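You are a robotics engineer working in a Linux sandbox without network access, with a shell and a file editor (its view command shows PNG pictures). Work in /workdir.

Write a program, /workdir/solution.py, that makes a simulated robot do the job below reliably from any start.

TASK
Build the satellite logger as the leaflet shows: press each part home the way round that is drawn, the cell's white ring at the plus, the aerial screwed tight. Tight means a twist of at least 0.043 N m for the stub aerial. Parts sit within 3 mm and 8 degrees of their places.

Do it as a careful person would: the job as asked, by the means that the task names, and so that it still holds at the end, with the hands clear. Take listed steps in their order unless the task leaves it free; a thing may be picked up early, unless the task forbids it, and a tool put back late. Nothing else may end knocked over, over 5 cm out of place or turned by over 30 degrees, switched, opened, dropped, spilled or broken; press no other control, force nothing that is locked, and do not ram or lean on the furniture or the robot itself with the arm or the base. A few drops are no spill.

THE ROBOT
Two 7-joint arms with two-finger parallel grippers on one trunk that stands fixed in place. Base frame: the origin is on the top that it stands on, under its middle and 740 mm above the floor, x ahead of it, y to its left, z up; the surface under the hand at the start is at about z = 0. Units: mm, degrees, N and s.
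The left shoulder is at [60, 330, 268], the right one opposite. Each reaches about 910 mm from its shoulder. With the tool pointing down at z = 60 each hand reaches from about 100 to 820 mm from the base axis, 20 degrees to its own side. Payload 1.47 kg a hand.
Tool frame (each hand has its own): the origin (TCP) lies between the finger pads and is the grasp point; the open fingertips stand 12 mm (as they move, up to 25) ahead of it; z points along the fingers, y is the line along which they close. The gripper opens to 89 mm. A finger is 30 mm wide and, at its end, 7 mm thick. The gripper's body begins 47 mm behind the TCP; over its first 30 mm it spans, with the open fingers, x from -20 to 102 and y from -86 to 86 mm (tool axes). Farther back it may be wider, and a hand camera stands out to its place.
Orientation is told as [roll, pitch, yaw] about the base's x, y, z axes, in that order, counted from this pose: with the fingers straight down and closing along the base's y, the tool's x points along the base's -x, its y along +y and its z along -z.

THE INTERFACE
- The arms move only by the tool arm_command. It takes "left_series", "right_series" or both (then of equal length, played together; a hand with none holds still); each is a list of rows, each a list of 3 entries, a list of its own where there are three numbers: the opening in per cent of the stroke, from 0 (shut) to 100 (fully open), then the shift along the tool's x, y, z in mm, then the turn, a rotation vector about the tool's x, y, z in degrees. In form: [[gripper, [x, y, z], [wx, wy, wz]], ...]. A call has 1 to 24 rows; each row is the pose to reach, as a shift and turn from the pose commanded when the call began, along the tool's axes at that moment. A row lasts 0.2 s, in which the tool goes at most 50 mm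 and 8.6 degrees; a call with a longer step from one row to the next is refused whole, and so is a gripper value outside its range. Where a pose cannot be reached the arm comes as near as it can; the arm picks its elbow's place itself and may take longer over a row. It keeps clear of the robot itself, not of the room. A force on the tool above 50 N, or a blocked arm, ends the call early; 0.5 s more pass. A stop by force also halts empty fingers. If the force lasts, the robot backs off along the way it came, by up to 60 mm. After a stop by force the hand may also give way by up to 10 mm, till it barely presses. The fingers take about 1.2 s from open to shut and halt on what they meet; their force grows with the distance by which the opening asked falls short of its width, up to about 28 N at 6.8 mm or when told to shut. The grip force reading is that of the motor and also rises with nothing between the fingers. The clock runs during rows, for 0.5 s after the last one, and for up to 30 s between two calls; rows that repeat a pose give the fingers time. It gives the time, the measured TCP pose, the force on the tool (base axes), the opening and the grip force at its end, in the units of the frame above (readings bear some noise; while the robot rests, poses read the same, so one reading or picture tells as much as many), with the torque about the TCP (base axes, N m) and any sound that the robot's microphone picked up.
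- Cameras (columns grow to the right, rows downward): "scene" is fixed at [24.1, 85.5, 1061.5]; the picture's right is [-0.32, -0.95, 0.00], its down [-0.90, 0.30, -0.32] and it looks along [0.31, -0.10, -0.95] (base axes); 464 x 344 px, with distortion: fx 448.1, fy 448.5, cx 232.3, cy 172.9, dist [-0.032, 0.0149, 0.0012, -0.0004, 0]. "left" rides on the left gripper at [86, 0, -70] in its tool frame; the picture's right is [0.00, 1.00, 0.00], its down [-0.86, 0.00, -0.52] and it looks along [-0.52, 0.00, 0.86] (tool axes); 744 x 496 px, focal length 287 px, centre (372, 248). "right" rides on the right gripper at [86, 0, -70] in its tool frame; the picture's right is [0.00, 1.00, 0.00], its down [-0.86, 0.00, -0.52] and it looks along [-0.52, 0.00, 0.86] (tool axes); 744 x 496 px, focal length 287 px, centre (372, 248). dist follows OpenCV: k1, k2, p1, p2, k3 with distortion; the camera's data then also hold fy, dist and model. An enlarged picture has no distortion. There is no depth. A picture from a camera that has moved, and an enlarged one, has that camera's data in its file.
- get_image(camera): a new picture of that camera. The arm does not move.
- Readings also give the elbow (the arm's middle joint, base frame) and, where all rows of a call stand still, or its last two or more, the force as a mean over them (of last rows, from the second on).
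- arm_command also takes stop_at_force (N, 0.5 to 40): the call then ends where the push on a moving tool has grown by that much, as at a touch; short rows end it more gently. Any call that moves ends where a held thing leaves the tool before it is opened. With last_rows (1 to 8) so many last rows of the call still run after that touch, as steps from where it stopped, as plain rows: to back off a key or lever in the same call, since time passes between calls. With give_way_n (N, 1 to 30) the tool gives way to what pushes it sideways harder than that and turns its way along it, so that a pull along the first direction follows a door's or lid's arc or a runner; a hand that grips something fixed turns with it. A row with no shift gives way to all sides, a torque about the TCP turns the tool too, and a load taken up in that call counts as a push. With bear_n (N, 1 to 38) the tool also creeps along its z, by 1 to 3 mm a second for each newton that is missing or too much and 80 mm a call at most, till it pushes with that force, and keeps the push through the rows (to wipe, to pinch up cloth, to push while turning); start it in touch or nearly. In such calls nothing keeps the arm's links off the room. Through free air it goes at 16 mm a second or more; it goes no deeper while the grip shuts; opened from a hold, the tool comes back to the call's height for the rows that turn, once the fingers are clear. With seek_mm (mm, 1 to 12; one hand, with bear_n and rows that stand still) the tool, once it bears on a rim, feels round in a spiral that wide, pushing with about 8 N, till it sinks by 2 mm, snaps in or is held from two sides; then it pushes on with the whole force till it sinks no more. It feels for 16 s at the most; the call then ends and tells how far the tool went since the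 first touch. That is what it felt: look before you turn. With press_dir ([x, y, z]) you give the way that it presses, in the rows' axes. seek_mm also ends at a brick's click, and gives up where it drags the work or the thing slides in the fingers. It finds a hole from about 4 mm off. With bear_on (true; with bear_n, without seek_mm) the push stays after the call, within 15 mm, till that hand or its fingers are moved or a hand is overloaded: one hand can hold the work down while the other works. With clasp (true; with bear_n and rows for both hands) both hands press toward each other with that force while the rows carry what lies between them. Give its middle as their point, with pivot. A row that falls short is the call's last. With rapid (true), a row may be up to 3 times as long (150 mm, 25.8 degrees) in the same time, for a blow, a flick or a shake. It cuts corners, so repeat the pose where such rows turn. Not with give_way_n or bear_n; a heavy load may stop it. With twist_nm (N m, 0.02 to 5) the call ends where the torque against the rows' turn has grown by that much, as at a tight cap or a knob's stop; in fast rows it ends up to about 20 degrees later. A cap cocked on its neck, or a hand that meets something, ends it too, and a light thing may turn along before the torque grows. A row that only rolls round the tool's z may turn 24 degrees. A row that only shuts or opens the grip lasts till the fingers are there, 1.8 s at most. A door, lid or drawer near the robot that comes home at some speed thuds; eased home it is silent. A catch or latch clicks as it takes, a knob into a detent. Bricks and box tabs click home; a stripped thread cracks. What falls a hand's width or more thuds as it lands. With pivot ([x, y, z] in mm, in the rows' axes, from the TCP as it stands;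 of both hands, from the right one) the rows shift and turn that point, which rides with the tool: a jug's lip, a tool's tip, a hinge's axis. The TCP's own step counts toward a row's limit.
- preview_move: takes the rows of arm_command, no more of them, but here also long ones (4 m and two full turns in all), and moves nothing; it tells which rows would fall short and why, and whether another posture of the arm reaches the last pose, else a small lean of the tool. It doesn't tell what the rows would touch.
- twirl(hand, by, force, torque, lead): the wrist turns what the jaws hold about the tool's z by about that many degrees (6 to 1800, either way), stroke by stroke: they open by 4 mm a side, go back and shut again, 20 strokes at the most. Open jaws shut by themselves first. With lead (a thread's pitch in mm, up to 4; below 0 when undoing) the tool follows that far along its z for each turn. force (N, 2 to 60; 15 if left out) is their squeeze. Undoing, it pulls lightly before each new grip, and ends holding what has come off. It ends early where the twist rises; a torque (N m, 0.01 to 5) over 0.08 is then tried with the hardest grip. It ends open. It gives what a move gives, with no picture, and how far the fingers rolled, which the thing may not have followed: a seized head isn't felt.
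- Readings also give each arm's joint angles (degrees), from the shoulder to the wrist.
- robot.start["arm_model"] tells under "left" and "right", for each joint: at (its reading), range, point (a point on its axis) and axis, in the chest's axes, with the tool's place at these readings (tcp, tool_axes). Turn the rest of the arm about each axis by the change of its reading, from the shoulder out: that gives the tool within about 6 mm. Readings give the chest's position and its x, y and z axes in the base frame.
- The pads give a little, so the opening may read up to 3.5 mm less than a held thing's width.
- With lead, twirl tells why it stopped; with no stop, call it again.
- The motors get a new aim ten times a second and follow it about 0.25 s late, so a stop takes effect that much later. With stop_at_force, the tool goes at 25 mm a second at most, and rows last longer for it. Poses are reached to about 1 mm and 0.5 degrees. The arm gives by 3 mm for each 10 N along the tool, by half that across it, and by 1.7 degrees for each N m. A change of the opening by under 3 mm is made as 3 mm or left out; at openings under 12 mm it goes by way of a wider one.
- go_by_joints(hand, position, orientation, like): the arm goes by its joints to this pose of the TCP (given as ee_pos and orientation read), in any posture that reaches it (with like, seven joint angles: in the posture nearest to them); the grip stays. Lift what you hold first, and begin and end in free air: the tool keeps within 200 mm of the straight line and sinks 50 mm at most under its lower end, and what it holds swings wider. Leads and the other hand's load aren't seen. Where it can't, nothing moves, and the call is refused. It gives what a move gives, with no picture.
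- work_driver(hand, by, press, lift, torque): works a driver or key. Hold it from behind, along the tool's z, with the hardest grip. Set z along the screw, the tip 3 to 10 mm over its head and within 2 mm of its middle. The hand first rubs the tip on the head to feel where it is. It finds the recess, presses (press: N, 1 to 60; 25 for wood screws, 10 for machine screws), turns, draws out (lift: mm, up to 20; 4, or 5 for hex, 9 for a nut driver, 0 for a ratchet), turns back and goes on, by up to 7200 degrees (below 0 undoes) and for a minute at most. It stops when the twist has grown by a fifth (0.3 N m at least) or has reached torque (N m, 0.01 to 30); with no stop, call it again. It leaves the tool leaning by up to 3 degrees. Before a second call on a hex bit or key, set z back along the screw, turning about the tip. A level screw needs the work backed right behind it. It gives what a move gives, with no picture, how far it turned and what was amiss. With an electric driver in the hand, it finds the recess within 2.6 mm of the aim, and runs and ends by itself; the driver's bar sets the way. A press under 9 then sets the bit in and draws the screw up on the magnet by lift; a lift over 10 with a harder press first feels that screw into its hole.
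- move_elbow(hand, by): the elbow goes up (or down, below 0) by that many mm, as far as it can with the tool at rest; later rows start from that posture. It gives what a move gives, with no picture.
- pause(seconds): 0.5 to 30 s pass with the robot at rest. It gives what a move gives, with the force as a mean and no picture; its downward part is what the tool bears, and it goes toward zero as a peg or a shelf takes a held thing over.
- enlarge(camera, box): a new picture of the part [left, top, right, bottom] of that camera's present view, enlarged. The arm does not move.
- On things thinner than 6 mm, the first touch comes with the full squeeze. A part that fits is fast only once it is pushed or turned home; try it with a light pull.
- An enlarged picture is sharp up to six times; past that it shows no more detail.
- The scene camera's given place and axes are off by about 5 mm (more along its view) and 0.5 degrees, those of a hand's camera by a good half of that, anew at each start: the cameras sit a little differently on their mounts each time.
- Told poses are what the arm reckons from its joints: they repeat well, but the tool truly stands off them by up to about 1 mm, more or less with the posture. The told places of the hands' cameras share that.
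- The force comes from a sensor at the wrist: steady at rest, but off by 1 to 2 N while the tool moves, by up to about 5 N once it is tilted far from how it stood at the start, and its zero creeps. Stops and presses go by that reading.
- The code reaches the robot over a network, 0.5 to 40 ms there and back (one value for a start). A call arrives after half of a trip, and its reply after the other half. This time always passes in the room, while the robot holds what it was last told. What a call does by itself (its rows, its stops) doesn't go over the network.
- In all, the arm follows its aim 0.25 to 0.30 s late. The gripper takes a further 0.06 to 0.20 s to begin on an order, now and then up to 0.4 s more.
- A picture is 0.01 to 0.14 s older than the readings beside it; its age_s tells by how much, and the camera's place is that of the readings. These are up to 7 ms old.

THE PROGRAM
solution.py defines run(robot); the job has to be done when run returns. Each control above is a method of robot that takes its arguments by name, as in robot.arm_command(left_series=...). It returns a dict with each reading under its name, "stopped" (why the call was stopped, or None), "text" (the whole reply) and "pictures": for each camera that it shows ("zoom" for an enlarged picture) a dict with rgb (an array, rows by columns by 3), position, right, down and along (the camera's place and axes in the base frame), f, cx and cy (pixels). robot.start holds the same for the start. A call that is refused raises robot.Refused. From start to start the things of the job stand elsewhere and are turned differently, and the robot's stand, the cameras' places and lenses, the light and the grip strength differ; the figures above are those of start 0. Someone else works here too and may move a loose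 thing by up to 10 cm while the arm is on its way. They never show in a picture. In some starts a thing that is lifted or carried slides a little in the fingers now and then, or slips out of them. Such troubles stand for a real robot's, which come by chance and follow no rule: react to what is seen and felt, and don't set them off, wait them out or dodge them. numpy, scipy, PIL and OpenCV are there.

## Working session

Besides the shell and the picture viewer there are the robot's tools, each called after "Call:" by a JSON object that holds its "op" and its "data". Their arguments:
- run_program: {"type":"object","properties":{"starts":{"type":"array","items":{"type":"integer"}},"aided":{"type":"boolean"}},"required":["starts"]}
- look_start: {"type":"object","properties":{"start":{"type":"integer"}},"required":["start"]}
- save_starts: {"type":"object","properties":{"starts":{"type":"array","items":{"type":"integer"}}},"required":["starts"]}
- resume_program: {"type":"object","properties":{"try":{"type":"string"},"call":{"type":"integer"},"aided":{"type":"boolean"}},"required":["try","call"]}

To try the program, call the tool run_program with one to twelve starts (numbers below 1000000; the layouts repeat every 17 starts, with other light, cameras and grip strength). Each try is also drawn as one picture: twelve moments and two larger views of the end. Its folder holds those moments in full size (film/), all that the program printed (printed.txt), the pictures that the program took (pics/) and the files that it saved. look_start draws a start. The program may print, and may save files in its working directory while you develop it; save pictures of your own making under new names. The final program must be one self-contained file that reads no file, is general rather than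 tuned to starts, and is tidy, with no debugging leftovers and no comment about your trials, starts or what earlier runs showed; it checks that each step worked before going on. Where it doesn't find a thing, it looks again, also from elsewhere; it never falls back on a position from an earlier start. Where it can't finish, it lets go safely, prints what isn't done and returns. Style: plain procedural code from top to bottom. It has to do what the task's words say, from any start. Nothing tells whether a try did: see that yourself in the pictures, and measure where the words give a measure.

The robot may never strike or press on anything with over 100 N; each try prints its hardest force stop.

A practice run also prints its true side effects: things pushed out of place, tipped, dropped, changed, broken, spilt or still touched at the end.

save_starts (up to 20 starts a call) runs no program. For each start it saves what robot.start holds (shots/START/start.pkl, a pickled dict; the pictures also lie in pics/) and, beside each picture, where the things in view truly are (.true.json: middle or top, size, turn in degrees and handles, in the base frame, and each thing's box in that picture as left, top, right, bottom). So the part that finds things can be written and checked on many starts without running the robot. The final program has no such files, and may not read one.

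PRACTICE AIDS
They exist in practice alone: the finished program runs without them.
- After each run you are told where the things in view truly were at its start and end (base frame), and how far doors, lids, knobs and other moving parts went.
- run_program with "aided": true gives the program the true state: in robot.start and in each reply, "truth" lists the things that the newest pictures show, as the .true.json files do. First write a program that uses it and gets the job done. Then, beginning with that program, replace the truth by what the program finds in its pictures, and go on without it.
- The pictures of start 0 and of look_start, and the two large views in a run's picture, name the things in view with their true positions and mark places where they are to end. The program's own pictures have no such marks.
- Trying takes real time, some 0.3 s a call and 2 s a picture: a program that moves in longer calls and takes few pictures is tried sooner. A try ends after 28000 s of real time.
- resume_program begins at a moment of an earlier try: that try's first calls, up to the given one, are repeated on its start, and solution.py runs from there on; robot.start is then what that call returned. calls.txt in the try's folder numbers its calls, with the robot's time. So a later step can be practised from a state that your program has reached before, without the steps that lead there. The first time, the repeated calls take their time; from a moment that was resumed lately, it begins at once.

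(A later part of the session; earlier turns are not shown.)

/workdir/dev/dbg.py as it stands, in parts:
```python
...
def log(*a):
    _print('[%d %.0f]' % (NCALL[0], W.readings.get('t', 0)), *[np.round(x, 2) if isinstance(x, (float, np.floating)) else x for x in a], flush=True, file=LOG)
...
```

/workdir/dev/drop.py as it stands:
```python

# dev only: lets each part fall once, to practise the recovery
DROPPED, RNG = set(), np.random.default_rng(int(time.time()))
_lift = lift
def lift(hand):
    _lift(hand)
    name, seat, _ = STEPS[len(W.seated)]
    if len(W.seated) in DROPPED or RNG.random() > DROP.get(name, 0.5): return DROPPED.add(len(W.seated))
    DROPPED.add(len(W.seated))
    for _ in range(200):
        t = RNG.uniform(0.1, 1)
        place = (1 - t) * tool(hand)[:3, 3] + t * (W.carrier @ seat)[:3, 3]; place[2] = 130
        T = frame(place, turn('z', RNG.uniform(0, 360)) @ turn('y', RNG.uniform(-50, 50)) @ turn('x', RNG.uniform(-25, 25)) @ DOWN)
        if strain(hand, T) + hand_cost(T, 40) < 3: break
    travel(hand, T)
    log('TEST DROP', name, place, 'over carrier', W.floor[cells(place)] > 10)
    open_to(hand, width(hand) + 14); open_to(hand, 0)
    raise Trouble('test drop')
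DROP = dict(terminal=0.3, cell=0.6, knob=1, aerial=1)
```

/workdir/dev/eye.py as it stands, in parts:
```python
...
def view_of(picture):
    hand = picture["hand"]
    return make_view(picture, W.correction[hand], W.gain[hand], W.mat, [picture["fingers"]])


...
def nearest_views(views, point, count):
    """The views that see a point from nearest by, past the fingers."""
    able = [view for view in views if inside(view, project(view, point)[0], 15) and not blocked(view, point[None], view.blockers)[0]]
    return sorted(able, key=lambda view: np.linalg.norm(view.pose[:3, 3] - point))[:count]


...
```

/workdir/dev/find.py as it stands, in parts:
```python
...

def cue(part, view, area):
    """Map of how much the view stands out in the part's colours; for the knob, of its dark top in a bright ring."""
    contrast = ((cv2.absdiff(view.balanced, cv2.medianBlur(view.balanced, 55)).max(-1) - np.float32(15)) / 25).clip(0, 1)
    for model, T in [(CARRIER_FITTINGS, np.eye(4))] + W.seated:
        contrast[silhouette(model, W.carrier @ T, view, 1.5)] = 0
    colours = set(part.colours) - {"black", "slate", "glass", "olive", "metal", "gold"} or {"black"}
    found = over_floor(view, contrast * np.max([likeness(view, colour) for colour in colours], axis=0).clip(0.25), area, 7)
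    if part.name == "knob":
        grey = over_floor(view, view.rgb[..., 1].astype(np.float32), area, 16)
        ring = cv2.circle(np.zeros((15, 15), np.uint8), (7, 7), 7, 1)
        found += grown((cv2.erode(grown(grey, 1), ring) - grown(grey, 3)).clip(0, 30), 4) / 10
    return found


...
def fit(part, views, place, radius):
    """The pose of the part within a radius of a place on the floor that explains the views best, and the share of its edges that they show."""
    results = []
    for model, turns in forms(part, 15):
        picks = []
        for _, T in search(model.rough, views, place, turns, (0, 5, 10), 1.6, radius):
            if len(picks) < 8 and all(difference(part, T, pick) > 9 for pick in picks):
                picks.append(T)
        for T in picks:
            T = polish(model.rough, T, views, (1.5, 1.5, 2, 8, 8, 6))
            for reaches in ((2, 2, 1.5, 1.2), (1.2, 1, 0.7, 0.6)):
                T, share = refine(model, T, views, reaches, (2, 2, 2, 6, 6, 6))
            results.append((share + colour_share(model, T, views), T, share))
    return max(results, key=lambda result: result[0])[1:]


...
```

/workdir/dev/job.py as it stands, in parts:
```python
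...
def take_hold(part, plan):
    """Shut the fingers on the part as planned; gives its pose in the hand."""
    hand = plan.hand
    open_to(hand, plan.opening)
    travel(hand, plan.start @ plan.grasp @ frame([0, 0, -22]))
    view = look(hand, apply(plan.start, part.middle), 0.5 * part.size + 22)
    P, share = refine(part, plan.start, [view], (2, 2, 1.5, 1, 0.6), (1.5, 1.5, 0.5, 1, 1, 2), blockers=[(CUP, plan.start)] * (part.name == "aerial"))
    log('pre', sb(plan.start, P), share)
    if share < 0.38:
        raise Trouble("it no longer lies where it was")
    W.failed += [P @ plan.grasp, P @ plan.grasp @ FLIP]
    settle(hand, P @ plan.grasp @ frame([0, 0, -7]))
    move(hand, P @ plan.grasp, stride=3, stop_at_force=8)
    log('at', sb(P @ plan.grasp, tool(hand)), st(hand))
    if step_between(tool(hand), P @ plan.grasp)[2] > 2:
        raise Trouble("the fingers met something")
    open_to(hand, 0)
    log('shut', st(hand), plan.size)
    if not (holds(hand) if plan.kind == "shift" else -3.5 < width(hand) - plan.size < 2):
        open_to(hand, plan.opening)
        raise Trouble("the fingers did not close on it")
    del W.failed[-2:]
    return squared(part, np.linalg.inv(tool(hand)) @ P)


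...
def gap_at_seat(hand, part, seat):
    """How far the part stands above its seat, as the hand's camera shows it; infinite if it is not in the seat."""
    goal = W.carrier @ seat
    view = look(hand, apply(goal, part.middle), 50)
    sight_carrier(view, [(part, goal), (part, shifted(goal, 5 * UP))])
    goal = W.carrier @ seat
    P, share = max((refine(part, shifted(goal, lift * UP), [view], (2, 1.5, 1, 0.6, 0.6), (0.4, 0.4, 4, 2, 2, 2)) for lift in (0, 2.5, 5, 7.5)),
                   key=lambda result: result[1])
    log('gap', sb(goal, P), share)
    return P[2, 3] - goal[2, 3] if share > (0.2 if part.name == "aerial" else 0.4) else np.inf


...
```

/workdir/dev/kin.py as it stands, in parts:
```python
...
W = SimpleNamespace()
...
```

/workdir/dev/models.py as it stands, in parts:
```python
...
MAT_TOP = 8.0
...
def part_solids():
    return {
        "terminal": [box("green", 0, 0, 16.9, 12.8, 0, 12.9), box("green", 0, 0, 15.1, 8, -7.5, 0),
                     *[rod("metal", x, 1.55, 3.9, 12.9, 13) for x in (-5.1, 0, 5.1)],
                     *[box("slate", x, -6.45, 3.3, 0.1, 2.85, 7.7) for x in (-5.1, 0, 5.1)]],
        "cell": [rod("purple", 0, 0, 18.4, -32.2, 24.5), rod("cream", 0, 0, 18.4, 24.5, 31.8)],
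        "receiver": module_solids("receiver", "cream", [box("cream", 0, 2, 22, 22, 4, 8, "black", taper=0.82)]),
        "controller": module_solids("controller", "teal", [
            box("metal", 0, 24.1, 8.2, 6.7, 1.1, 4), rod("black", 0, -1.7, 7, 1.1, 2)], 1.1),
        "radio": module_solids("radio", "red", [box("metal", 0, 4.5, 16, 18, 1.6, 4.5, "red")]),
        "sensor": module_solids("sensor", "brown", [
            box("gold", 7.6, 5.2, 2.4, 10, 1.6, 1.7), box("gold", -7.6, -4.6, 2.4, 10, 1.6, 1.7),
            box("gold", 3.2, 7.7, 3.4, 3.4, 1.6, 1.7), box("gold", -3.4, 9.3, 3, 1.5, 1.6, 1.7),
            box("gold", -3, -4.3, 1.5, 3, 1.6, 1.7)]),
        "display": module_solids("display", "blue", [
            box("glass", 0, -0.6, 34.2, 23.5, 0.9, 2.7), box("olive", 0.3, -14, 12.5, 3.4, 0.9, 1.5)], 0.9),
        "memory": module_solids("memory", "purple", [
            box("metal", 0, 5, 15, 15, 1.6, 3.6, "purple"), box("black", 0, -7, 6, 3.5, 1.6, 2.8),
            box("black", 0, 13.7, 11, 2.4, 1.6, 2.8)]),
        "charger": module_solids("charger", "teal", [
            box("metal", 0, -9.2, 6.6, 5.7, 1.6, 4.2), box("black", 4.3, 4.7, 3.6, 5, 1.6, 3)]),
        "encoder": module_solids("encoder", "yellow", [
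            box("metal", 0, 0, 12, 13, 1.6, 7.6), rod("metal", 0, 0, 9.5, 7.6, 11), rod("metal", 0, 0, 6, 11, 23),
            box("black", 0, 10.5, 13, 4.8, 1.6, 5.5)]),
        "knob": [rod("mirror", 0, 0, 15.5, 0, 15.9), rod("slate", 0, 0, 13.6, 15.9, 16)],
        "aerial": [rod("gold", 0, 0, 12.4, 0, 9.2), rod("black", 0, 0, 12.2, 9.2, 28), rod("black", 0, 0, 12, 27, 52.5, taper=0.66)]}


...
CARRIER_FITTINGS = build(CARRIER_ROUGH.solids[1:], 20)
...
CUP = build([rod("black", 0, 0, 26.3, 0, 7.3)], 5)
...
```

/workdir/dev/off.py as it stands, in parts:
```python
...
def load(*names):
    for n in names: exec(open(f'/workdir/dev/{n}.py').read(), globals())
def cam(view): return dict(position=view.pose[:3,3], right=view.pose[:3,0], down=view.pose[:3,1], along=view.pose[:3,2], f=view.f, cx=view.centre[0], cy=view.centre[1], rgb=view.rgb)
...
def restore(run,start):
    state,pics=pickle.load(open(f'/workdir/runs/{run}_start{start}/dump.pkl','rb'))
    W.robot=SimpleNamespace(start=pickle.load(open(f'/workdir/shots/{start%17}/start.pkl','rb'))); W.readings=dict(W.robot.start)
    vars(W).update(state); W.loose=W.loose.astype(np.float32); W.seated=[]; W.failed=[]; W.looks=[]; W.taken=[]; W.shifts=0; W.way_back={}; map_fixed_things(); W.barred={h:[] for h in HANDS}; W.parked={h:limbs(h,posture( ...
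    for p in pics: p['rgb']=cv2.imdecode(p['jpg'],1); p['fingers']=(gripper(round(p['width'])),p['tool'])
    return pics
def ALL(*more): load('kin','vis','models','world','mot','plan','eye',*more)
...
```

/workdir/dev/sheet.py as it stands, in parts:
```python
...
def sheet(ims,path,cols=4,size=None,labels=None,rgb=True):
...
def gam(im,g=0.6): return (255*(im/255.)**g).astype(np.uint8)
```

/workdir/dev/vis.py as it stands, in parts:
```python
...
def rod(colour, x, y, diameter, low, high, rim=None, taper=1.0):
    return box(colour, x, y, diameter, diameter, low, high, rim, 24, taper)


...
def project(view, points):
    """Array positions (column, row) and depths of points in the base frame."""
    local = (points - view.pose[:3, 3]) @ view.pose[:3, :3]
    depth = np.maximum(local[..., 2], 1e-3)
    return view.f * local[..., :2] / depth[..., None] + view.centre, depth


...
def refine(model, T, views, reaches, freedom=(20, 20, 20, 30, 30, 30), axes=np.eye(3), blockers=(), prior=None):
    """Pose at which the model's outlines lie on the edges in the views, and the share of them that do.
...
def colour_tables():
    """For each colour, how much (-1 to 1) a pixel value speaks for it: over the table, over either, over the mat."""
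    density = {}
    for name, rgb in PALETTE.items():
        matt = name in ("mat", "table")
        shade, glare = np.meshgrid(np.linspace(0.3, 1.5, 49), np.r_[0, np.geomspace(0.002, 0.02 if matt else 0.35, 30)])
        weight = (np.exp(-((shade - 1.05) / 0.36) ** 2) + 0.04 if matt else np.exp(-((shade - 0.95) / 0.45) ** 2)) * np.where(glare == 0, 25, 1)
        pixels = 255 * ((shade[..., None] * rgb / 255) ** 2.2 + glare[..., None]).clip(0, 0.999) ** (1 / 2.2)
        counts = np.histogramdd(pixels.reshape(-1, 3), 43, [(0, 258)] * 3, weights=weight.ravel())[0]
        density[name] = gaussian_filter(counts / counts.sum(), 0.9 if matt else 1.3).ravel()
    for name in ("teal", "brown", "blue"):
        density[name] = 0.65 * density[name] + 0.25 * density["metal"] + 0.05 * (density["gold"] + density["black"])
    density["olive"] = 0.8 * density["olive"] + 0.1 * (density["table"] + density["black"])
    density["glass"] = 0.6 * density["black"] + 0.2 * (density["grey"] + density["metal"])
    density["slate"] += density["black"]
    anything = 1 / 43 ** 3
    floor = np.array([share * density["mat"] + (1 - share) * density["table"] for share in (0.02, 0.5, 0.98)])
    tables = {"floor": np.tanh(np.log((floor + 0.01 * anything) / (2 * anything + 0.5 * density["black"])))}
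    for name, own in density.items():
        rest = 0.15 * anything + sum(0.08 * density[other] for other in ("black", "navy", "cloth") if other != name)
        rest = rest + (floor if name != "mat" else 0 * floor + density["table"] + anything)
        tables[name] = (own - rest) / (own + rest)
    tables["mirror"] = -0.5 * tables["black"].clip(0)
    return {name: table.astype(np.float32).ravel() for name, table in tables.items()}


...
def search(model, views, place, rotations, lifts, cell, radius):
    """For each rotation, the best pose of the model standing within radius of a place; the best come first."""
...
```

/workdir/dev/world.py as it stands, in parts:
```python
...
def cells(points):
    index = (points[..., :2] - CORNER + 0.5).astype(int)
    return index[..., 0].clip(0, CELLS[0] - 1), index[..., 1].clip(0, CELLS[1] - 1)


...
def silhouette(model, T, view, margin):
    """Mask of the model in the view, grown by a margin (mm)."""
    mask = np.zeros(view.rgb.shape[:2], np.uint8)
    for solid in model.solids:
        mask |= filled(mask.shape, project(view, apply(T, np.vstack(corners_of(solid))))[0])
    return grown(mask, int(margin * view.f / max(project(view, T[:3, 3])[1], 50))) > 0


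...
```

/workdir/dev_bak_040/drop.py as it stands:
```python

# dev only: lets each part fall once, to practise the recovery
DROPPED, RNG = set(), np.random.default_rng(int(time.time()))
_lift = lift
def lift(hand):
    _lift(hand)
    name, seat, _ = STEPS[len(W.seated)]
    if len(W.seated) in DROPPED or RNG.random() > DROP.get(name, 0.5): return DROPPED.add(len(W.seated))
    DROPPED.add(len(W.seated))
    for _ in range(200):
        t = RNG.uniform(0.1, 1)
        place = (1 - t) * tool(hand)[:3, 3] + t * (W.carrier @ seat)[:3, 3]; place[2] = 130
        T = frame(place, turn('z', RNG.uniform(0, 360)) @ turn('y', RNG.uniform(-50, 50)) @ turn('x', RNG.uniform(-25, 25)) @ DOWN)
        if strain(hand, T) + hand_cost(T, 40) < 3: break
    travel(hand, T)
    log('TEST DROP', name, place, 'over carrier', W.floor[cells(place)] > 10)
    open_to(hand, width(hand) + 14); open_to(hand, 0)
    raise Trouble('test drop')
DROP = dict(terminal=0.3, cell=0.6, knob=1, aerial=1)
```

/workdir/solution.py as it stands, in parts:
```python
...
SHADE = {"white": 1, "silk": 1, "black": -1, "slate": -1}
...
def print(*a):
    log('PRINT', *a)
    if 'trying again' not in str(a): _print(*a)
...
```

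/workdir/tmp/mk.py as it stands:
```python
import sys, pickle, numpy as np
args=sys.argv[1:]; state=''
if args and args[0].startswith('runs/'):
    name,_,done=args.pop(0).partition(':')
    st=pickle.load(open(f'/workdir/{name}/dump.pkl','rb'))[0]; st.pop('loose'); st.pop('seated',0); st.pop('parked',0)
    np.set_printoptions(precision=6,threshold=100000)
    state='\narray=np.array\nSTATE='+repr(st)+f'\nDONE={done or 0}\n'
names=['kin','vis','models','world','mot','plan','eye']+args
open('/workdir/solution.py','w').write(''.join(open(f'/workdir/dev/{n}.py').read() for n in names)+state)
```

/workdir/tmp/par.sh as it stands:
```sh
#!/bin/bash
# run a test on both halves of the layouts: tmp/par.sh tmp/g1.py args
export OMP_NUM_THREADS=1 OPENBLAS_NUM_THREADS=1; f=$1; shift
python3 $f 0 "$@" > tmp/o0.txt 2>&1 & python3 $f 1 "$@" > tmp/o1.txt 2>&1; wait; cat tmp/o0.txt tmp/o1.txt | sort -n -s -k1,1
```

```bash
cd /workdir && cat > tmp/ed.py <<'EOF'
def sub(f, a, b):
    f='/workdir/dev/'+f+'.py'; s=open(f).read(); assert s.count(a)==1, (f,s.count(a),a); open(f,'w').write(s.replace(a,b))
EOF
python3 - <<'EOF'
exec(open('/workdir/tmp/ed.py').read())
sub('models','''rod("black", 0, 0, 12.2, 9.2, 28), rod("black", 0, 0, 12, 27, 52.5, taper=0.66)''','''rod("rubber", 0, 0, 12.2, 9.2, 28), rod("rubber", 0, 0, 12, 27, 54, taper=0.66)''')
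sub('vis','''    tables["mirror"] = -0.5 * tables["black"].clip(0)''','''    tables["rubber"], tables["mirror"] = tables["black"], -0.5 * tables["black"].clip(0)''')
sub('find',''' "metal", "gold"} or {"black"}''',''' "metal", "gold"}''')
sub('find','''    for model, T in [(CARRIER_FITTINGS, np.eye(4))] + W.seated:
        contrast[silhouette(model, W.carrier @ T, view, 1.5)] = 0''','''    for model, T in assembly():
        contrast[silhouette(model, T, view, 1.5)] = 0''')
sub('find','''def cue(part''','''def assembly(near=None):
    """What stands on the carrier, as pairs of model and pose; none of it where a given place is off the carrier."""
    things = [(CARRIER_FITTINGS, np.eye(4))] + W.seated
    return [(model, W.carrier @ T) for model, T in things if near is None or W.floor[cells(near)] > MAT_TOP]


def cue(part''')
sub('find','''T, share = refine(model, T, views, reaches, (2, 2, 2, 6, 6, 6))''','''T, share = refine(model, T, views, reaches, (2, 2, 2, 6, 6, 6), blockers=assembly(place))''')
sub('job','''    P, share = refine(part, plan.start, [view], (2, 2, 1.5, 1, 0.6), (1.5, 1.5, 0.5, 1, 1, 2), blockers=[(CUP, plan.start)] * (part.name == "aerial"))''',
'''    blockers = assembly(plan.start[:3, 3]) + [(CUP, plan.start)] * (part.name == "aerial")
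    P, share = refine(part, plan.start, [view], (2, 2, 1.5, 1, 0.6), (1.5, 1.5, 0.5, 1, 1, 2), blockers=blockers)''')
sub('job','''if share > (0.2 if part.name == "aerial" else 0.4) else np.inf''','''if share > 0.4 else np.inf''')
EOF
cat tmp/g1.py
```

```text
exec(open('dev/set.py').read())
mode=sys.argv[2]; only=sys.argv[3:]; R={}
for k in range(int(sys.argv[1]),17,2):
    out=[]
    for n,t,ps in layout(k):
        c=np.array(t['centre']); part=PARTS[n]; tag='%s%s'%(n[:4],'T'*int(W.floor[cells(c)]<1))
        if not only or n in only:
            if 'r' in mode:
                r=sightings(part,False); b=[(i,round(np.linalg.norm((p-c)[:2]))) for i,p in enumerate(r) if np.linalg.norm((p-c)[:2])<20][:1]
                if not b or b[0][0]>(n=='terminal') or b[0][1]>6: out.append(f'{tag} rank{b}')
            if 'f' in mode:
                V=[view_of(p) for p in ps[-3:]]; g=c+[2,-2,0]; g[2]=W.floor[cells(g)]
                T,sh=fit(part,V,g); cs=colour_share(part,T,V); mid=apply(T,(part.hull.min(0)+part.hull.max(0))/2)
                yaw=np.degrees(np.arctan2(T[1,0],T[0,0])); tilt=angle_between(T[:3,2],UP)
                bad=np.linalg.norm(mid-c)>4 or (not part.round and (abs(tilt-t['tilt'])>8 or (abs((yaw-t['yaw']+180)%360-180)>10 and abs(T[2,0])<0.8)))
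                R[k,n,tuple(c)]=(T,sh,cs,bad)
                if bad or sh<0.6 or sh+cs/2<0.85: out.append('%s %.2f/%.2f%s'%(tag,sh,cs,' BAD(%.0f,%.0f/%d,%.0f)'%(np.linalg.norm(mid-c),tilt,t['tilt'],(yaw-t['yaw']+180)%360-180) if bad else ''))
        if n!='terminal' or out is None: W.taken.append(c)
        else: TT=globals().setdefault('TT',[]); TT.append(c); W.taken+=TT[-2:] if len(TT)%2==0 else []
    print(k,', '.join(out),flush=True)
if 'f' in mode and not only: pickle.dump(R,open(f'tmp/fits{sys.argv[1]}.pkl','wb'))
```

```bash
cd /workdir && sed -i 's/T,sh=fit(part,V,g);/T,sh=fit(part,V,g,np.clip(0.6*part.size,12,26));/' tmp/g1.py && time tmp/par.sh tmp/g1.py rf aerial
```

```text
0 
1 
2 
3 
4 
5 
6 
7 
8 
9 
10 
11 
12 
13 
14 
15 
16 
real	1m16.178s
user	2m7.022s
sys	0m2.468s
```

```bash
cd /workdir && cat >> dev/drop.py <<'EOF'
_mount = mount
def mount(part, seat, entry):
    try: _mount(part, seat, entry)
    except Lost as e:
        print('FAILED', part.name, e); W.seated.append((part, seat))
EOF
python3 tmp/mk.py find dbg job drop && python3 -c "import ast;ast.parse(open('solution.py').read())" && python3 -m pyflakes solution.py 2>/dev/null | head
```

```text
(no output)
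```

Call:
{"op": "run_program", "data": {"starts": [85,86,87,88], "aided": true}}

```text
start 85: the program ran to its end; ended at 3256 s after 1861 calls; force stops 0; side effects: none; picture: runs/041_start85/film.png
truly, at the start (base frame, mm): carrier board middle [308.0, -68.0, 29.0], turned -90.0 degrees; logger controller middle [189.0, 85.0, 6.0], turned 179.0 degrees; logger display middle [253.0, 177.0, 18.0], turned -90.0 degrees; satellite receiver middle [202.0, 298.0, 16.0], turned -24.0 degrees; motion sensor middle [333.0, 107.0, 18.0], turned -90.0 degrees; memory module middle [149.0, -5.0, 6.0], turned -66.0 degrees; radio module middle [272.0, 291.0, 15.0], turned 1.0 degrees; charging module middle [363.0, -449.0, 14.0], turned 110.0 degrees; menu encoder middle [206.0, -354.0, 16.0], turned 129.0 degrees; screw terminal middle [447.0, -216.0, 15.0], turned -85.0 degrees; screw terminal middle [233.0, -256.0, 15.0], turned 12.0 degrees; menu knob middle [278.0, -327.0, 16.0], turned 32.0 degrees; stub aerial middle [323.0, -383.0, 36.0], turned -90.0 degrees; logger cell middle [367.0, -337.0, 17.0], turned -177.0 degrees; logger work board middle [338.0, -68.0, 9.0], turned -90.0 degrees; leaflet middle [608.0, -62.0, 133.0], turned -89.0 degrees
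truly, at the end (base frame, mm): carrier board middle [308.0, -68.0, 29.0], turned -90.0 degrees; logger controller middle [335.0, 14.0, 40.0], turned -91.0 degrees; logger display middle [270.0, -46.0, 39.0], turned -90.0 degrees; satellite receiver middle [332.0, -38.0, 42.0], turned -91.0 degrees; motion sensor middle [322.0, -88.0, 39.0], turned -90.0 degrees; memory module middle [266.0, 14.0, 40.0], turned -90.0 degrees; radio module middle [316.0, -134.0, 40.0], turned -90.0 degrees; charging module middle [264.0, -150.0, 40.0], turned -90.0 degrees; menu encoder middle [268.0, -100.0, 49.0], turned -90.0 degrees; screw terminal middle [374.0, 44.0, 44.0], turned -90.0 degrees; screw terminal middle [374.0, -2.0, 44.0], turned -90.0 degrees; menu knob middle [296.0, -183.0, 39.0], turned -94.0 degrees; stub aerial middle [330.0, -172.0, 66.0], turned -180.0 degrees; logger cell middle [368.0, -110.0, 44.0], turned -90.0 degrees; logger work board middle [338.0, -68.0, 9.0], turned -90.0 degrees; leaflet middle [608.0, -62.0, 133.0], turned -89.0 degrees
FAILED knob it is nowhere to be seen

start 86: the program ran to its end; ended at 4460 s after 2638 calls; force stops 0; side effects: none; picture: runs/041_start86/film.png
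truly, at the start (base frame, mm): carrier board middle [308.0, 32.0, 29.0], turned -90.0 degrees; logger controller middle [326.0, 397.0, 14.0], turned -155.0 degrees; logger display middle [253.0, 277.0, 18.0], turned -90.0 degrees; satellite receiver middle [170.0, 130.0, 8.0], turned 47.0 degrees; motion sensor middle [333.0, 207.0, 18.0], turned -90.0 degrees; memory module middle [208.0, 199.0, 14.0], turned 90.0 degrees; radio module middle [382.0, 295.0, 15.0], turned 144.0 degrees; charging module middle [177.0, -79.0, 6.0], turned -143.0 degrees; menu encoder middle [314.0, -249.0, 16.0], turned -91.0 degrees; screw terminal middle [476.0, -66.0, 15.0], turned -60.0 degrees; screw terminal middle [206.0, -294.0, 15.0], turned 121.0 degrees; menu knob middle [388.0, -286.0, 16.0], turned 94.0 degrees; stub aerial middle [323.0, -283.0, 36.0], turned -90.0 degrees; logger cell middle [441.0, -208.0, 17.0], turned -98.0 degrees; leaflet middle [621.0, 123.0, 133.0], turned -90.0 degrees; logger work board middle [338.0, 32.0, 9.0], turned -90.0 degrees
truly, at the end (base frame, mm): carrier board middle [308.0, 32.0, 29.0], turned -90.0 degrees; logger controller middle [438.0, 138.0, 14.0], turned -170.0 degrees; logger display middle [270.0, 54.0, 39.0], turned -90.0 degrees; satellite receiver middle [332.0, 62.0, 42.0], turned -90.0 degrees; motion sensor middle [322.0, 12.0, 39.0], turned -91.0 degrees; memory module middle [266.0, 114.0, 40.0], turned -90.0 degrees; radio module middle [316.0, -34.0, 40.0], turned -90.0 degrees; charging module middle [264.0, -50.0, 40.0], turned -90.0 degrees; menu encoder middle [268.0, 0.0, 49.0], turned -90.0 degrees; screw terminal middle [374.0, 144.0, 44.0], turned -90.0 degrees; screw terminal middle [374.0,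 98.0, 44.0], turned -90.0 degrees; menu knob middle [293.0, -9.0, 39.0], turned -120.0 degrees; stub aerial middle [330.0, -72.0, 66.0], turned 132.0 degrees; logger cell middle [368.0, -10.0, 44.0], turned -90.0 degrees; logger work board middle [338.0, 32.0, 9.0], turned -90.0 degrees; leaflet middle [630.0, 131.0, 133.0], turned -97.0 degrees
FAILED controller all attempts failed
FAILED knob it is nowhere to be seen

start 87: the program ran to its end; ended at 4562 s after 2620 calls; force stops 0; side effects: none; picture: runs/041_start87/film.png
truly, at the start (base frame, mm): carrier board middle [347.0, 23.0, 29.0], turned 7.0 degrees; logger controller middle [86.0, 170.0, 6.0], turned -120.0 degrees; logger display middle [253.0, 277.0, 18.0], turned -90.0 degrees; satellite receiver middle [179.0, 352.0, 8.0], turned 63.0 degrees; motion sensor middle [333.0, 207.0, 18.0], turned -90.0 degrees; memory module middle [381.0, 303.0, 14.0], turned 110.0 degrees; radio module middle [356.0, 367.0, 14.0], turned -145.0 degrees; charging module middle [167.0, -316.0, 6.0], turned 34.0 degrees; menu encoder middle [174.0, -31.0, 8.0], turned -179.0 degrees; screw terminal middle [380.0, 162.0, 15.0], turned -121.0 degrees; screw terminal middle [377.0, -264.0, 15.0], turned -13.0 degrees; menu knob middle [115.0, -252.0, 8.0], turned -158.0 degrees; stub aerial middle [323.0, -283.0, 36.0], turned -90.0 degrees; logger cell middle [394.0, -193.0, 21.0], turned -90.0 degrees; logger work board middle [338.0, 32.0, 9.0], turned -90.0 degrees; leaflet middle [621.0, 18.0, 133.0], turned -89.0 degrees
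truly, at the end (base frame, mm): carrier board middle [347.0, 23.0, 29.0], turned 7.0 degrees; logger controller middle [425.0, 266.0, 14.0], turned 61.0 degrees; logger display middle [330.0, -17.0, 39.0], turned 7.0 degrees; satellite receiver middle [314.0, 43.0, 42.0], turned 7.0 degrees; motion sensor middle [365.0, 39.0, 39.0], turned 7.0 degrees; memory module middle [271.0, -28.0, 40.0], turned 7.0 degrees; radio module middle [412.0, 39.0, 40.0], turned 7.0 degrees; charging module middle [434.0, -11.0, 40.0], turned 7.0 degrees; menu encoder middle [384.0, -13.0, 49.0], turned 7.0 degrees; screw terminal middle [403.0, 145.0, 15.0], turned -160.0 degrees; screw terminal middle [228.0, 75.0, 44.0], turned 7.0 degrees; menu knob middle [129.0, -19.0, 8.0], turned -160.0 degrees; stub aerial middle [393.0, -150.0, 14.0], turned -71.0 degrees; logger cell middle [382.0, 88.0, 44.0], turned 7.0 degrees; leaflet middle [632.0, 20.0, 133.0], turned -91.0 degrees; logger work board middle [338.0, 32.0, 9.0], turned -90.0 degrees
FAILED terminal all attempts failed
FAILED controller all attempts failed
FAILED knob it is nowhere to be seen
FAILED aerial it is nowhere to be seen

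start 88: the program ran to its end; ended at 3918 s after 2179 calls; force stops 1, the hardest at 50 N; side effects: none; picture: runs/041_start88/film.png
truly, at the start (base frame, mm): carrier board middle [326.0, -60.0, 29.0], turned 100.0 degrees; logger controller middle [341.0, 212.0, 14.0], turned -130.0 degrees; logger display middle [253.0, 177.0, 18.0], turned -90.0 degrees; satellite receiver middle [333.0, 303.0, 16.0], turned -164.0 degrees; motion sensor middle [333.0, 107.0, 18.0], turned -90.0 degrees; memory module middle [160.0, 137.0, 6.0], turned 26.0 degrees; radio module middle [204.0, 235.0, 15.0], turned -88.0 degrees; charging module middle [418.0, -374.0, 14.0], turned -159.0 degrees; menu encoder middle [371.0, -381.0, 16.0], turned 6.0 degrees; screw terminal middle [427.0, -246.0, 15.0], turned 140.0 degrees; screw terminal middle [217.0, -445.0, 15.0], turned 2.0 degrees; menu knob middle [325.0, -351.0, 16.0], turned 166.0 degrees; stub aerial middle [323.0, -383.0, 36.0], turned -90.0 degrees; logger cell middle [347.0, -305.0, 17.0], turned -54.0 degrees; logger work board middle [338.0, -68.0, 9.0], turned -90.0 degrees; leaflet middle [608.0, -143.0, 133.0], turned -90.0 degrees
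truly, at the end (base frame, mm): carrier board middle [326.0, -60.0, 29.0], turned 100.0 degrees; logger controller middle [314.0, -146.0, 41.0], turned 100.0 degrees; logger display middle [367.0, -75.0, 39.0], turned 100.0 degrees; satellite receiver middle [308.0, -94.0, 42.0], turned 100.0 degrees; motion sensor middle [309.0, -43.0, 39.0], turned 100.0 degrees; memory module middle [381.0, -134.0, 40.0], turned 100.0 degrees; radio module middle [307.0, 4.0, 40.0], turned 100.0 degrees; charging module middle [355.0, 28.0, 40.0], turned 100.0 degrees; menu encoder middle [360.0, -22.0, 49.0], turned 100.0 degrees; screw terminal middle [272.0, -136.0, 44.0], turned 100.0 degrees; screw terminal middle [280.0, -182.0, 44.0], turned 100.0 degrees; menu knob middle [321.0, -171.0, 39.0], turned 28.0 degrees; stub aerial middle [287.0, 39.0, 66.0], turned -4.0 degrees; logger cell middle [260.0, -29.0, 44.0], turned 100.0 degrees; logger work board middle [338.0, -68.0, 9.0], turned -90.0 degrees; leaflet middle [608.0, -143.0, 133.0], turned -90.0 degrees
FAILED knob it is nowhere to be seen
```

```bash
cd /workdir
cat > tmp/d.sh <<'EOF'
#!/bin/bash
# story of one part after its test drop: tmp/d.sh 041_start85 knob [max lines]
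awk -v p="$2" '$0~"TEST DROP "p{on=1} on{print} on&&($0~"DONE "p){on=0}' /workdir/runs/$1/log.txt | grep -vE "press|eased|\] carrier|\] at |\] trouble|\] survey|heard: snap|\] gap" | sed -E 's/ +/ /g; s/\[ /[/g; s/; trying again//; s/PRINT //; s/^\[([0-9]+) [0-9]+\]/\1/' | cut -c1-${4:-130} | head -${3:-60}
EOF
chmod +x tmp/d.sh; for s in 85 86 87 88; do echo == $s; awk '/TEST DROP/{p=$5; c=substr($1,2); oc=$NF; n=0; t=0} /PRINT.*trying again/{n++} / survey /{t++} /DONE/{if(p!="") printf "%s(%s) calls %d troubles %d surveys %d; ", p, oc, substr($1,2)-c, n-1, t; p=""} END{print ""}' runs/041_start$s/log.txt; done
```

```text
== 85
terminal(False) calls 131 troubles 0 surveys 1; controller(True) calls 81 troubles 0 surveys 0; sensor(True) calls 254 troubles 1 surveys 2; charger(False) calls 298 troubles 4 surveys 1; encoder(False) calls 87 troubles 0 surveys 1; knob(True) calls 297 troubles 0 surveys 3; aerial(False) calls 109 troubles 0 surveys 0; 
== 86
terminal(True) calls 295 troubles 3 surveys 1; cell(False) calls 120 troubles 0 surveys 1; controller(True) calls 571 troubles 0 surveys 1; sensor(True) calls 121 troubles 0 surveys 1; charger(True) calls 189 troubles 3 surveys 0; knob(True) calls 309 troubles 0 surveys 3; aerial(False) calls 134 troubles 0 surveys 1; 
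== 87
terminal(True) calls 312 troubles 15 surveys 1; cell(False) calls 46 troubles 0 surveys 0; controller(True) calls 592 troubles 0 surveys 1; sensor(False) calls 86 troubles 0 surveys 1; charger(True) calls 202 troubles 3 surveys 1; knob(False) calls 302 troubles 0 surveys 3; aerial(False) calls 299 troubles 0 surveys 3; 
== 88
terminal(True) calls 152 troubles 0 surveys 1; cell(False) calls 83 troubles 0 surveys 0; receiver(True) calls 185 troubles 1 surveys 2; controller(True) calls 78 troubles 0 surveys 0; sensor(True) calls 122 troubles 2 surveys 0; memory(True) calls 160 troubles 1 surveys 1; charger(True) calls 158 troubles 0 surveys 0; knob(True) calls 309 troubles 0 surveys 3; aerial(True) calls 133 troubles 0 surveys 1; 
```

```bash
cd /workdir && for s in 85 87; do echo == $s; tmp/d.sh 041_start$s knob 30; done
```

```text
== 85
1425 TEST DROP knob [268.77 -107.78 130. ] over carrier True
1427 knob: test drop
1438 inspect knob [268.9 -107.3 129.5] [272.05 -99.33 38.96] share 0.54 0.09 tilt 32.11
1476 inspect knob [334. 107. 15.99] [334.54 101.96 7.31] share 0.2 0.32 tilt 17.46
1486 inspect knob [328. -384. 15.99] [320.09 -373.07 -3.43] share 0.21 0.3 tilt 20.26
1495 inspect knob [298. -183. 39.49] [296.73 -190.24 58.38] share 0.22 0.19 tilt 19.13
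1504 inspect knob [279. -100. 39.49] [273.62 -99.07 39.73] share 0.47 0.16 tilt 26.08
1540 inspect knob [335. 107. 15.99] [333.37 105.45 2.98] share 0.25 0.31 tilt 10.44
1550 inspect knob [327. -383. 15.99] [314.95 -376.43 -3.17] share 0.19 0.32 tilt 22.26
1559 inspect knob [326. -313. 15.99] [330.89 -318.52 4.21] share 0.19 0.31 tilt 20.76
1571 inspect knob [297. -182. 39.49] [297.27 -182.55 39.42] share 0.3 0.26 tilt 6.18
1580 inspect knob [244. 43. 39.49] [247.66 56.9 33.27] share 0.12 0.09 tilt 72.51
1589 inspect knob [242. -124. 39.49] [231.17 -115.6 40.33] share 0.1 0.07 tilt 79.12
1629 inspect knob [325. -382. 15.99] [333.24 -379.18 -4.92] share 0.24 0.29 tilt 19.13
1638 inspect knob [326. -312. 15.99] [331.86 -304.48 3.17] share 0.16 0.3 tilt 23.15
1647 inspect knob [326. -244. 15.99] [316.78 -235.39 4.6 ] share 0.17 0.32 tilt 20.11
1656 inspect knob [256. 177. 15.99] [255.37 190.98 0.25] share 0.21 0.33 tilt 18.75
1667 inspect knob [256. 247. 15.99] [254.54 236.77 4.54] share 0.23 0.33 tilt 19.79
1678 inspect knob [297. -182. 39.49] [305.63 -183.46 26.3 ] share 0.18 0.15 tilt 15.44
1690 inspect knob [242. 44. 39.49] [247. 47.94 40.26] share 0.31 -0.01 tilt 80.83
1699 inspect knob [242. -122. 39.49] [247.21 -128.66 59.38] share 0.17 0.09 tilt 20.36
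1708 inspect knob [243. -83. 39.49] [244.59 -99.01 36.45] share 0.26 0.12 tilt 15.72
1722 inspect knob [241. -185. 39.49] [252.19 -173.97 53.34] share 0.14 0.12 tilt 18.16
1722 FAILED knob it is nowhere to be seen
1722 DONE knob
== 87
1993 TEST DROP knob [193.54 -179.09 130. ] over carrier False
1994 ! arm_command None heard: thud
1995 knob: test drop
2006 inspect knob [193.5 -178.6 129.7] [205.24 -150.6 19.57] share 0.21 -0.0 tilt 84.98
2045 inspect knob [427. 262. 15.99] [435.75 257.67 13.88] share 0.35 0.03 tilt 91.89
2060 inspect knob [267. -420. 7.99] [257.1 -418.71 16.6 ] share 0.21 0.0 tilt 167.06
2072 inspect knob [383. -1. 39.49] [381.98 -9.01 43.39] share 0.34 0.04 tilt 41.45
2081 inspect knob [243. -61. 39.49] [234.47 -53.28 22.04] share 0.12 0.16 tilt 64.65
2119 inspect knob [428. 262. 15.99] [436.76 259.57 21.84] share 0.31 0.04 tilt 92.34
2134 inspect knob [332. -287. 15.99] [327.64 -274.57 8.05] share 0.16 0.3 tilt 19.02
2144 inspect knob [334. 207. 15.99] [331.67 209.28 2.26] share 0.21 0.33 tilt 12.12
2153 inspect knob [243. -51. 39.49] [241.66 -30.58 55.83] share 0.14 0.07 tilt 44.87
2162 inspect knob [383. -2. 39.49] [384.11 -9.6 42.62] share 0.35 0.07 tilt 70.99
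2171 inspect knob [275. -55. 39.49] [273.79 -43.54 33.57] share 0.22 0.04 tilt 30.28
2208 inspect knob [334. 208. 15.99] [334.45 213.91 3.31] share 0.2 0.34 tilt 16.4
2217 inspect knob [429. 261. 15.99] [429.94 271.16 14.78] share 0.23 0.03 tilt 83.94
2230 inspect knob [327. -286. 15.99] [315.73 -288.14 -4.7 ] share 0.23 0.32 tilt 20.96
2239 inspect knob [325. -212. 15.99] [327.85 -223.31 4.81] share 0.15 0.31 tilt 18.9
2248 inspect knob [325. -144. 15.99] [328.12 -137.33 9.05] share 0.25 0.24 tilt 20.27
2258 inspect knob [383. -2. 39.49] [379.48 11.74 61.82] share 0.2 0.17 tilt 15.95
2267 inspect knob [272. 82. 39.49] [283.32 86.18 30.54] share 0.22 0.07 tilt 35.98
2276 inspect knob [247. 86. 39.49] [233. 75.37 34.86] share 0.3 0.05 tilt 64.76
2285 inspect knob [230. 46. 39.49] [242.86 48.94 55.36] share 0.11 0.15 tilt 20.12
2295 inspect knob [241. -60. 39.49] [257.05 -51.14 51.42] share 0.17 0.06 tilt 22.45
2295 FAILED knob it is nowhere to be seen
2295 DONE knob
```

```bash
cd /workdir && cat > tmp/m1.py <<'EOF'
exec(open('dev/off.py').read()); ALL('find')
def crop(v,c,r,n=220):
    px,d=project(v,np.array(c,float)); s=n/2/(r*v.f/d)
    return cv2.warpAffine(gam(v.rgb,0.8),np.array([[s,0,n/2-s*px[0]],[0,s,n/2-s*px[1]]]),(n,n),flags=cv2.INTER_CUBIC)
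if __name__=='__main__':
  ims=[]
  for s,c0 in ((85,1427),(86,0),(87,1995),(88,0)):
    pics=restore('041',s); L=open(f'runs/041_start{s}/log.txt').read()
    import re; c0=int(re.search(r'\[(\d+) \d+\] TEST DROP knob',L)[1]); c1=int(re.search(r'\[(\d+) \d+\] DONE knob',L)[1])
    ps=[p for p in pics if c0+3<p['call']<c1]
    t=[t for p in ps for t in p['truth'] if 'knob' in t['name']][-1]; c=np.array(t['centre']); print(s,t)
    V=[(view_of(p),p) for p in ps if p['point'] is not None and np.linalg.norm(p['point'][:2]-c[:2])<45][:4]
    Wd=nearest_views([view_of(p) for p in ps if p['point'] is None][:8],c,3)
    row=[crop(v,c,22) for v,_ in V]+[np.zeros((220,220,3),np.uint8)]*(4-len(V))+[crop(v,c,30) for v in Wd]
    ims+=row
  sheet(ims,'tmp/o.png',7,(220,220))
EOF
python3 tmp/m1.py
```

```text
85 {'name': 'menu knob', 'centre': [296.0, -183.0, 39.0], 'size': [16.0, 16.0, 16.0], 'yaw': -94.0, 'tilt': 180, 'foot_top_z': [32.0, 47.0]}
86 {'name': 'menu knob', 'centre': [293.0, -9.0, 39.0], 'size': [16.0, 16.0, 16.0], 'yaw': -120.0, 'tilt': 88, 'foot_top_z': [29.0, 50.0]}
87 {'name': 'menu knob', 'centre': [129.0, -19.0, 8.0], 'size': [16.0, 16.0, 16.0], 'yaw': -160.0, 'tilt': 88, 'foot_top_z': [-2.0, 18.0]}
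88 {'name': 'menu knob', 'centre': [321.0, -171.0, 39.0], 'size': [16.0, 16.0, 16.0], 'yaw': 28.0, 'tilt': 180, 'foot_top_z': [32.0, 47.0]}
```

View /workdir/tmp/o.png

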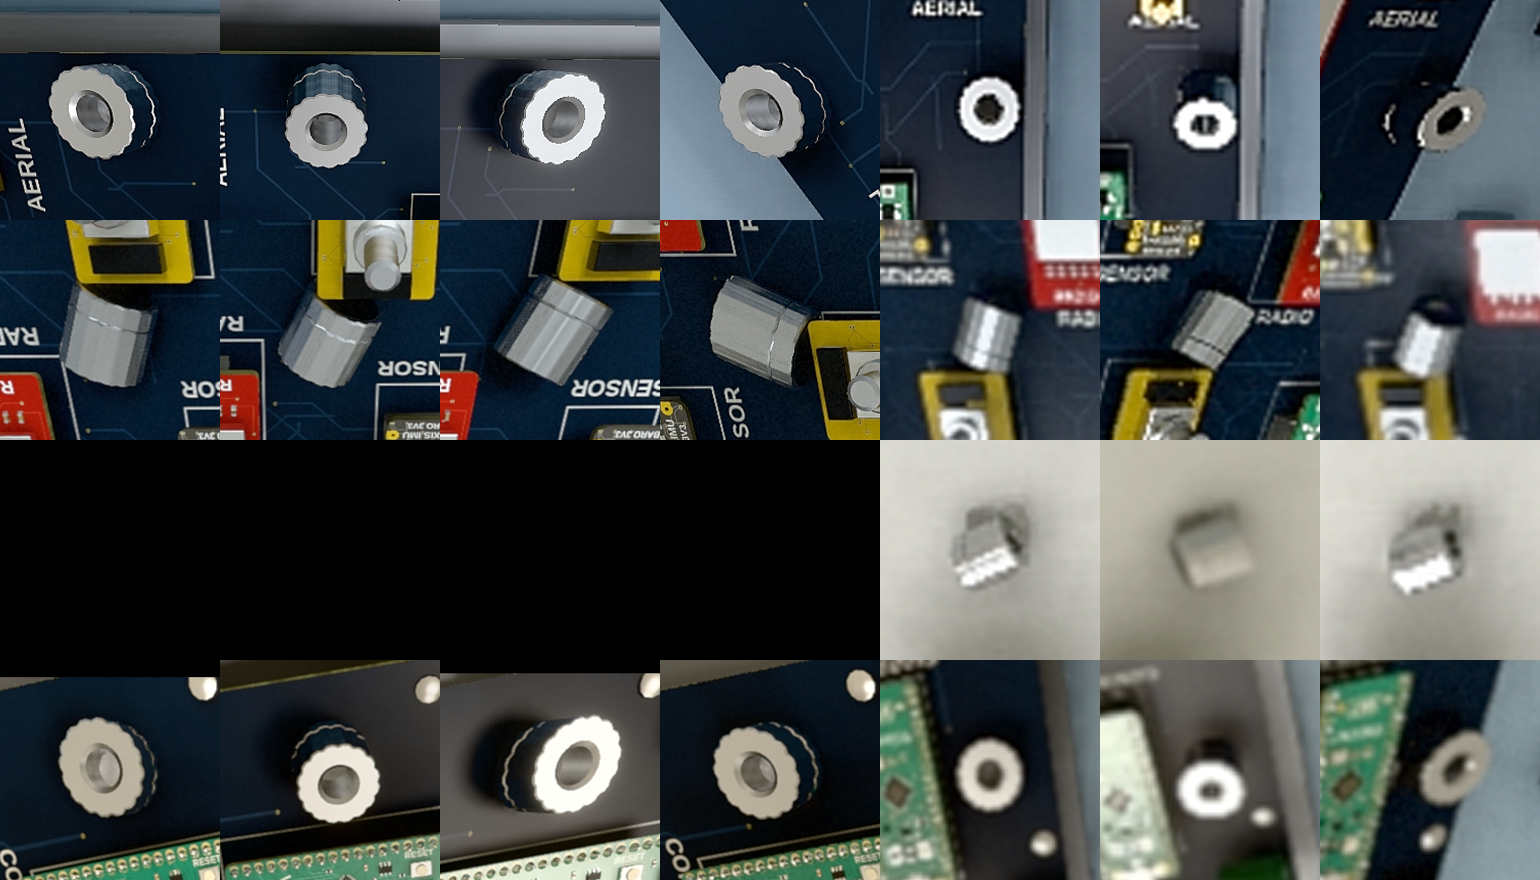

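```bash
cd /workdir && tmp/d.sh 041_start86 controller 200 | grep -E "plan|inspect|down|controller:|!" | head -40; echo; tmp/d.sh 041_start87 controller 200 | grep -E "plan|inspect|down|controller:|!" | head -16
```

```text
762 controller: test drop
773 inspect controller [334.4 128.4 130.1] [335.3 116.42 34.48] share 0.5 0.27 tilt 54.55
811 inspect controller [358. 215.45 18.15] [357.53 213.85 18.78] share 0.86 0.8 tilt 130.71
811 plan controller left shift 18.19 lean 0.05 to tilt 130.71 [380.88 210.16 16.7 ]
835 down [-0.7 -0.3 -0.4 0.2 -0.1 0.1] p [381.3 210.1 34.4] f [0.3 0.1 1.9] tq [0.03, 0.23, 0.02] w 53.2
848 inspect controller [379.37 209.9 18.75] [386.97 216.25 13.7 ] share 0.82 0.77 tilt 178.64
848 plan controller left shift 28.09 lean 1.33 to tilt 178.64 [385.15 209.21 11.54]
868 down [-0.2 0.3 -2.7 0. -0. 0.3] p [384.7 209.1 40.5] f [0.5 -1.3 6.1] tq [-0.09, 0.26, 0.01] w 40.0
881 inspect controller [386.31 209.94 16.18] [385.62 212.2 13.61] share 0.8 0.79 tilt 178.6
881 plan controller left shift 33.11 lean 1.36 to tilt 178.6 [385.15 209.22 11.53]
905 down [-0.1 0.3 -0.1 -0. -0. 0.1] p [385.2 208.7 37.4] f [0.4 0.3 1.9] tq [0.0, 0.23, 0.0] w 40.0
919 inspect controller [386.32 210.11 13.57] [386.78 211.21 13.69] share 0.8 0.72 tilt 178.69
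919 plan controller left shift 38.14 lean 1.27 to tilt 178.69 [386.27 208.87 11.56]
942 down [-0.3 -0.1 -0.3 0.1 0.1 -0.1] p [387.1 208.4 38.8] f [0. 0.7 1.6] tq [-0.09, 0.19, -0.01] w 40.0
955 inspect controller [386.3 209.99 13.86] [386.64 210.81 13.49] share 0.8 0.86 tilt 178.59
955 plan controller left shift 43.08 lean 1.29 to tilt 178.59 [385.14 209.22 11.57]
978 down [-0.4 0.4 -0.2 -0.2 0. 0.1] p [384.8 209.1 38.2] f [1.2 -0.1 1. ] tq [-0.02, 0.21, 0.0] w 40.0
991 inspect controller [386.52 209.96 13.71] [386.19 211.79 13.46] share 0.8 0.81 tilt 178.6
991 plan controller left shift 48.11 lean 1.34 to tilt 178.6 [385.14 209.22 11.54]
1016 down [-0.9 0.2 0.1 0.2 -0. 0. ] p [384.9 209. 37.5] f [0.5 0.6 1.5] tq [-0.06, 0.22, 0.0] w 40.0
1030 inspect controller [386.74 209.46 13.41] [387.28 210.17 13.62] share 0.79 0.89 tilt 178.56
1030 plan controller left shift 53.11 lean 1.38 to tilt 178.56 [382.14 209.23 11.53]
1048 down [-0.6 0.4 -0.6 0.1 -0.3 0. ] p [382.1 209. 38.9] f [0.5 0.3 0.6] tq [-0.06, 0.13, 0.01] w 40.0
1062 inspect controller [383.69 209.88 14.04] [384.05 210.61 13.57] share 0.8 0.72 tilt 178.65
1062 plan controller left shift 58.27 lean 1.3 to tilt 178.65 [437.66 137.89 11.55]
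1084 down [-0.2 -0.2 -2.7 0.1 -0.1 0.1] p [436.8 137.3 40.1] f [1.1 -1. 3.9] tq [-0.17, 0.23, 0.03] w 40.0
1097 inspect controller [438.07 138.68 16.2 ] [438.18 139.85 13.58] share 0.78 0.86 tilt 178.59
1097 plan controller left shift 63.1 lean 1.33 to tilt 178.59 [435.13 185.24 11.55]
1120 down [-0. -0.1 -0.3 -0.2 -0. 0. ] p [434.5 184.8 37.9] f [0.8 0.3 1.6] tq [-0.06, 0.26, 0.01] w 40.0
1133 inspect controller [435.97 185.91 13.8 ] [436.41 186.96 13.77] share 0.78 0.84 tilt 178.81
1133 plan controller left shift 68.08 lean 1.09 to tilt 178.81 [384.12 209.23 11.64]
1155 down [-0. -0.1 -0.2 -0. -0. -0.2] p [383.4 209.1 37.7] f [1.6 0.4 0.9] tq [-0.08, 0.26, 0.01] w 40.0
1168 inspect controller [384.92 209.9 13.81] [385.61 210.38 13.47] share 0.8 0.81 tilt 178.55
1168 plan controller left shift 73.11 lean 1.4 to tilt 178.55 [384.12 209.25 11.52]
1188 down [-0.4 0.2 -0. -0. -0. -0.4] p [383.7 209. 38.5] f [0.7 0.1 0.5] tq [-0.04, 0.18, 0.01] w 40.0
1201 inspect controller [385.38 209.84 13.5 ] [385.76 210.97 13.49] share 0.82 0.77 tilt 178.65
1201 plan controller left shift 78.11 lean 1.31 to tilt 178.65 [385.12 209.24 11.55]
1221 down [0.5 0.2 -0.5 0. 0.1 0.3] p [384.5 209.4 38.4] f [1.5 0.2 0. ] tq [-0.05, 0.28, 0.02] w 40.0
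1235 inspect controller [385.87 210.5 13.98] [386.36 211.52 13.36] share 0.81 0.86 tilt 178.54
1235 plan controller left shift 83.12 lean 1.44 to tilt 178.54 [381.12 209.25 11.5 ]

760 controller: test drop
774 inspect controller [253.9 45.5 130.4] [266.85 36.06 35.06] share 0.5 0.26 tilt 71.39
814 inspect controller [273.28 158.81 13.84] [272.91 158.68 13.22] share 0.82 0.84 tilt 178.71
814 plan controller left shift 23.56 lean 1.27 to tilt 178.71 [259.84 145.02 11.56]
840 down [-0.5 0.1 -0.2 0.1 0. 0.1] p [259.4 144.5 38.6] f [-1.5 2.1 4.2] tq [-0.2, -0.08, 0.01] w 40.0
856 inspect controller [261.12 144.54 13.71] [261.66 145.25 13.2 ] share 0.83 0.79 tilt 178.39
856 plan controller left shift 28.41 lean 15.07 to tilt 178.39 [251.85 144.02 11.51]
881 down [-0. 0.2 0. 0. 0.1 0.1] p [251.3 147.4 40.4] f [-0.8 2.5 4.6] tq [-0.26, 0.05, -0.05] w 40.0
894 inspect controller [253.18 143.95 13.42] [253.6 144.63 13.38] share 0.82 0.81 tilt 179.0
894 plan controller left shift 33.41 lean 0.74 to tilt 179.0 [321.82 153.03 11.78]
915 down [-0.2 0.2 0.4 0. -0. -0.1] p [321.7 152.8 37.2] f [0. 1.4 2.5] tq [-0.22, 0.02, 0.01] w 40.0
928 inspect controller [323.19 152.81 13.31] [323.55 152.89 13.3 ] share 0.81 0.81 tilt 178.56
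928 plan controller left shift 38.21 lean 1.18 to tilt 178.56 [284.84 148.03 11.63]
952 down [-0.7 0.4 -0.1 -0.1 0.2 0.2] p [284.6 147.1 38.4] f [-0.4 1.3 3.4] tq [-0.2, 0.07, 0.0] w 40.0
965 inspect controller [286.36 147.31 13.68] [287.07 147.98 13.28] share 0.8 0.79 tilt 178.46
965 plan controller left shift 43.33 lean 1.42 to tilt 178.46 [337.98 154.45 11.53]
```

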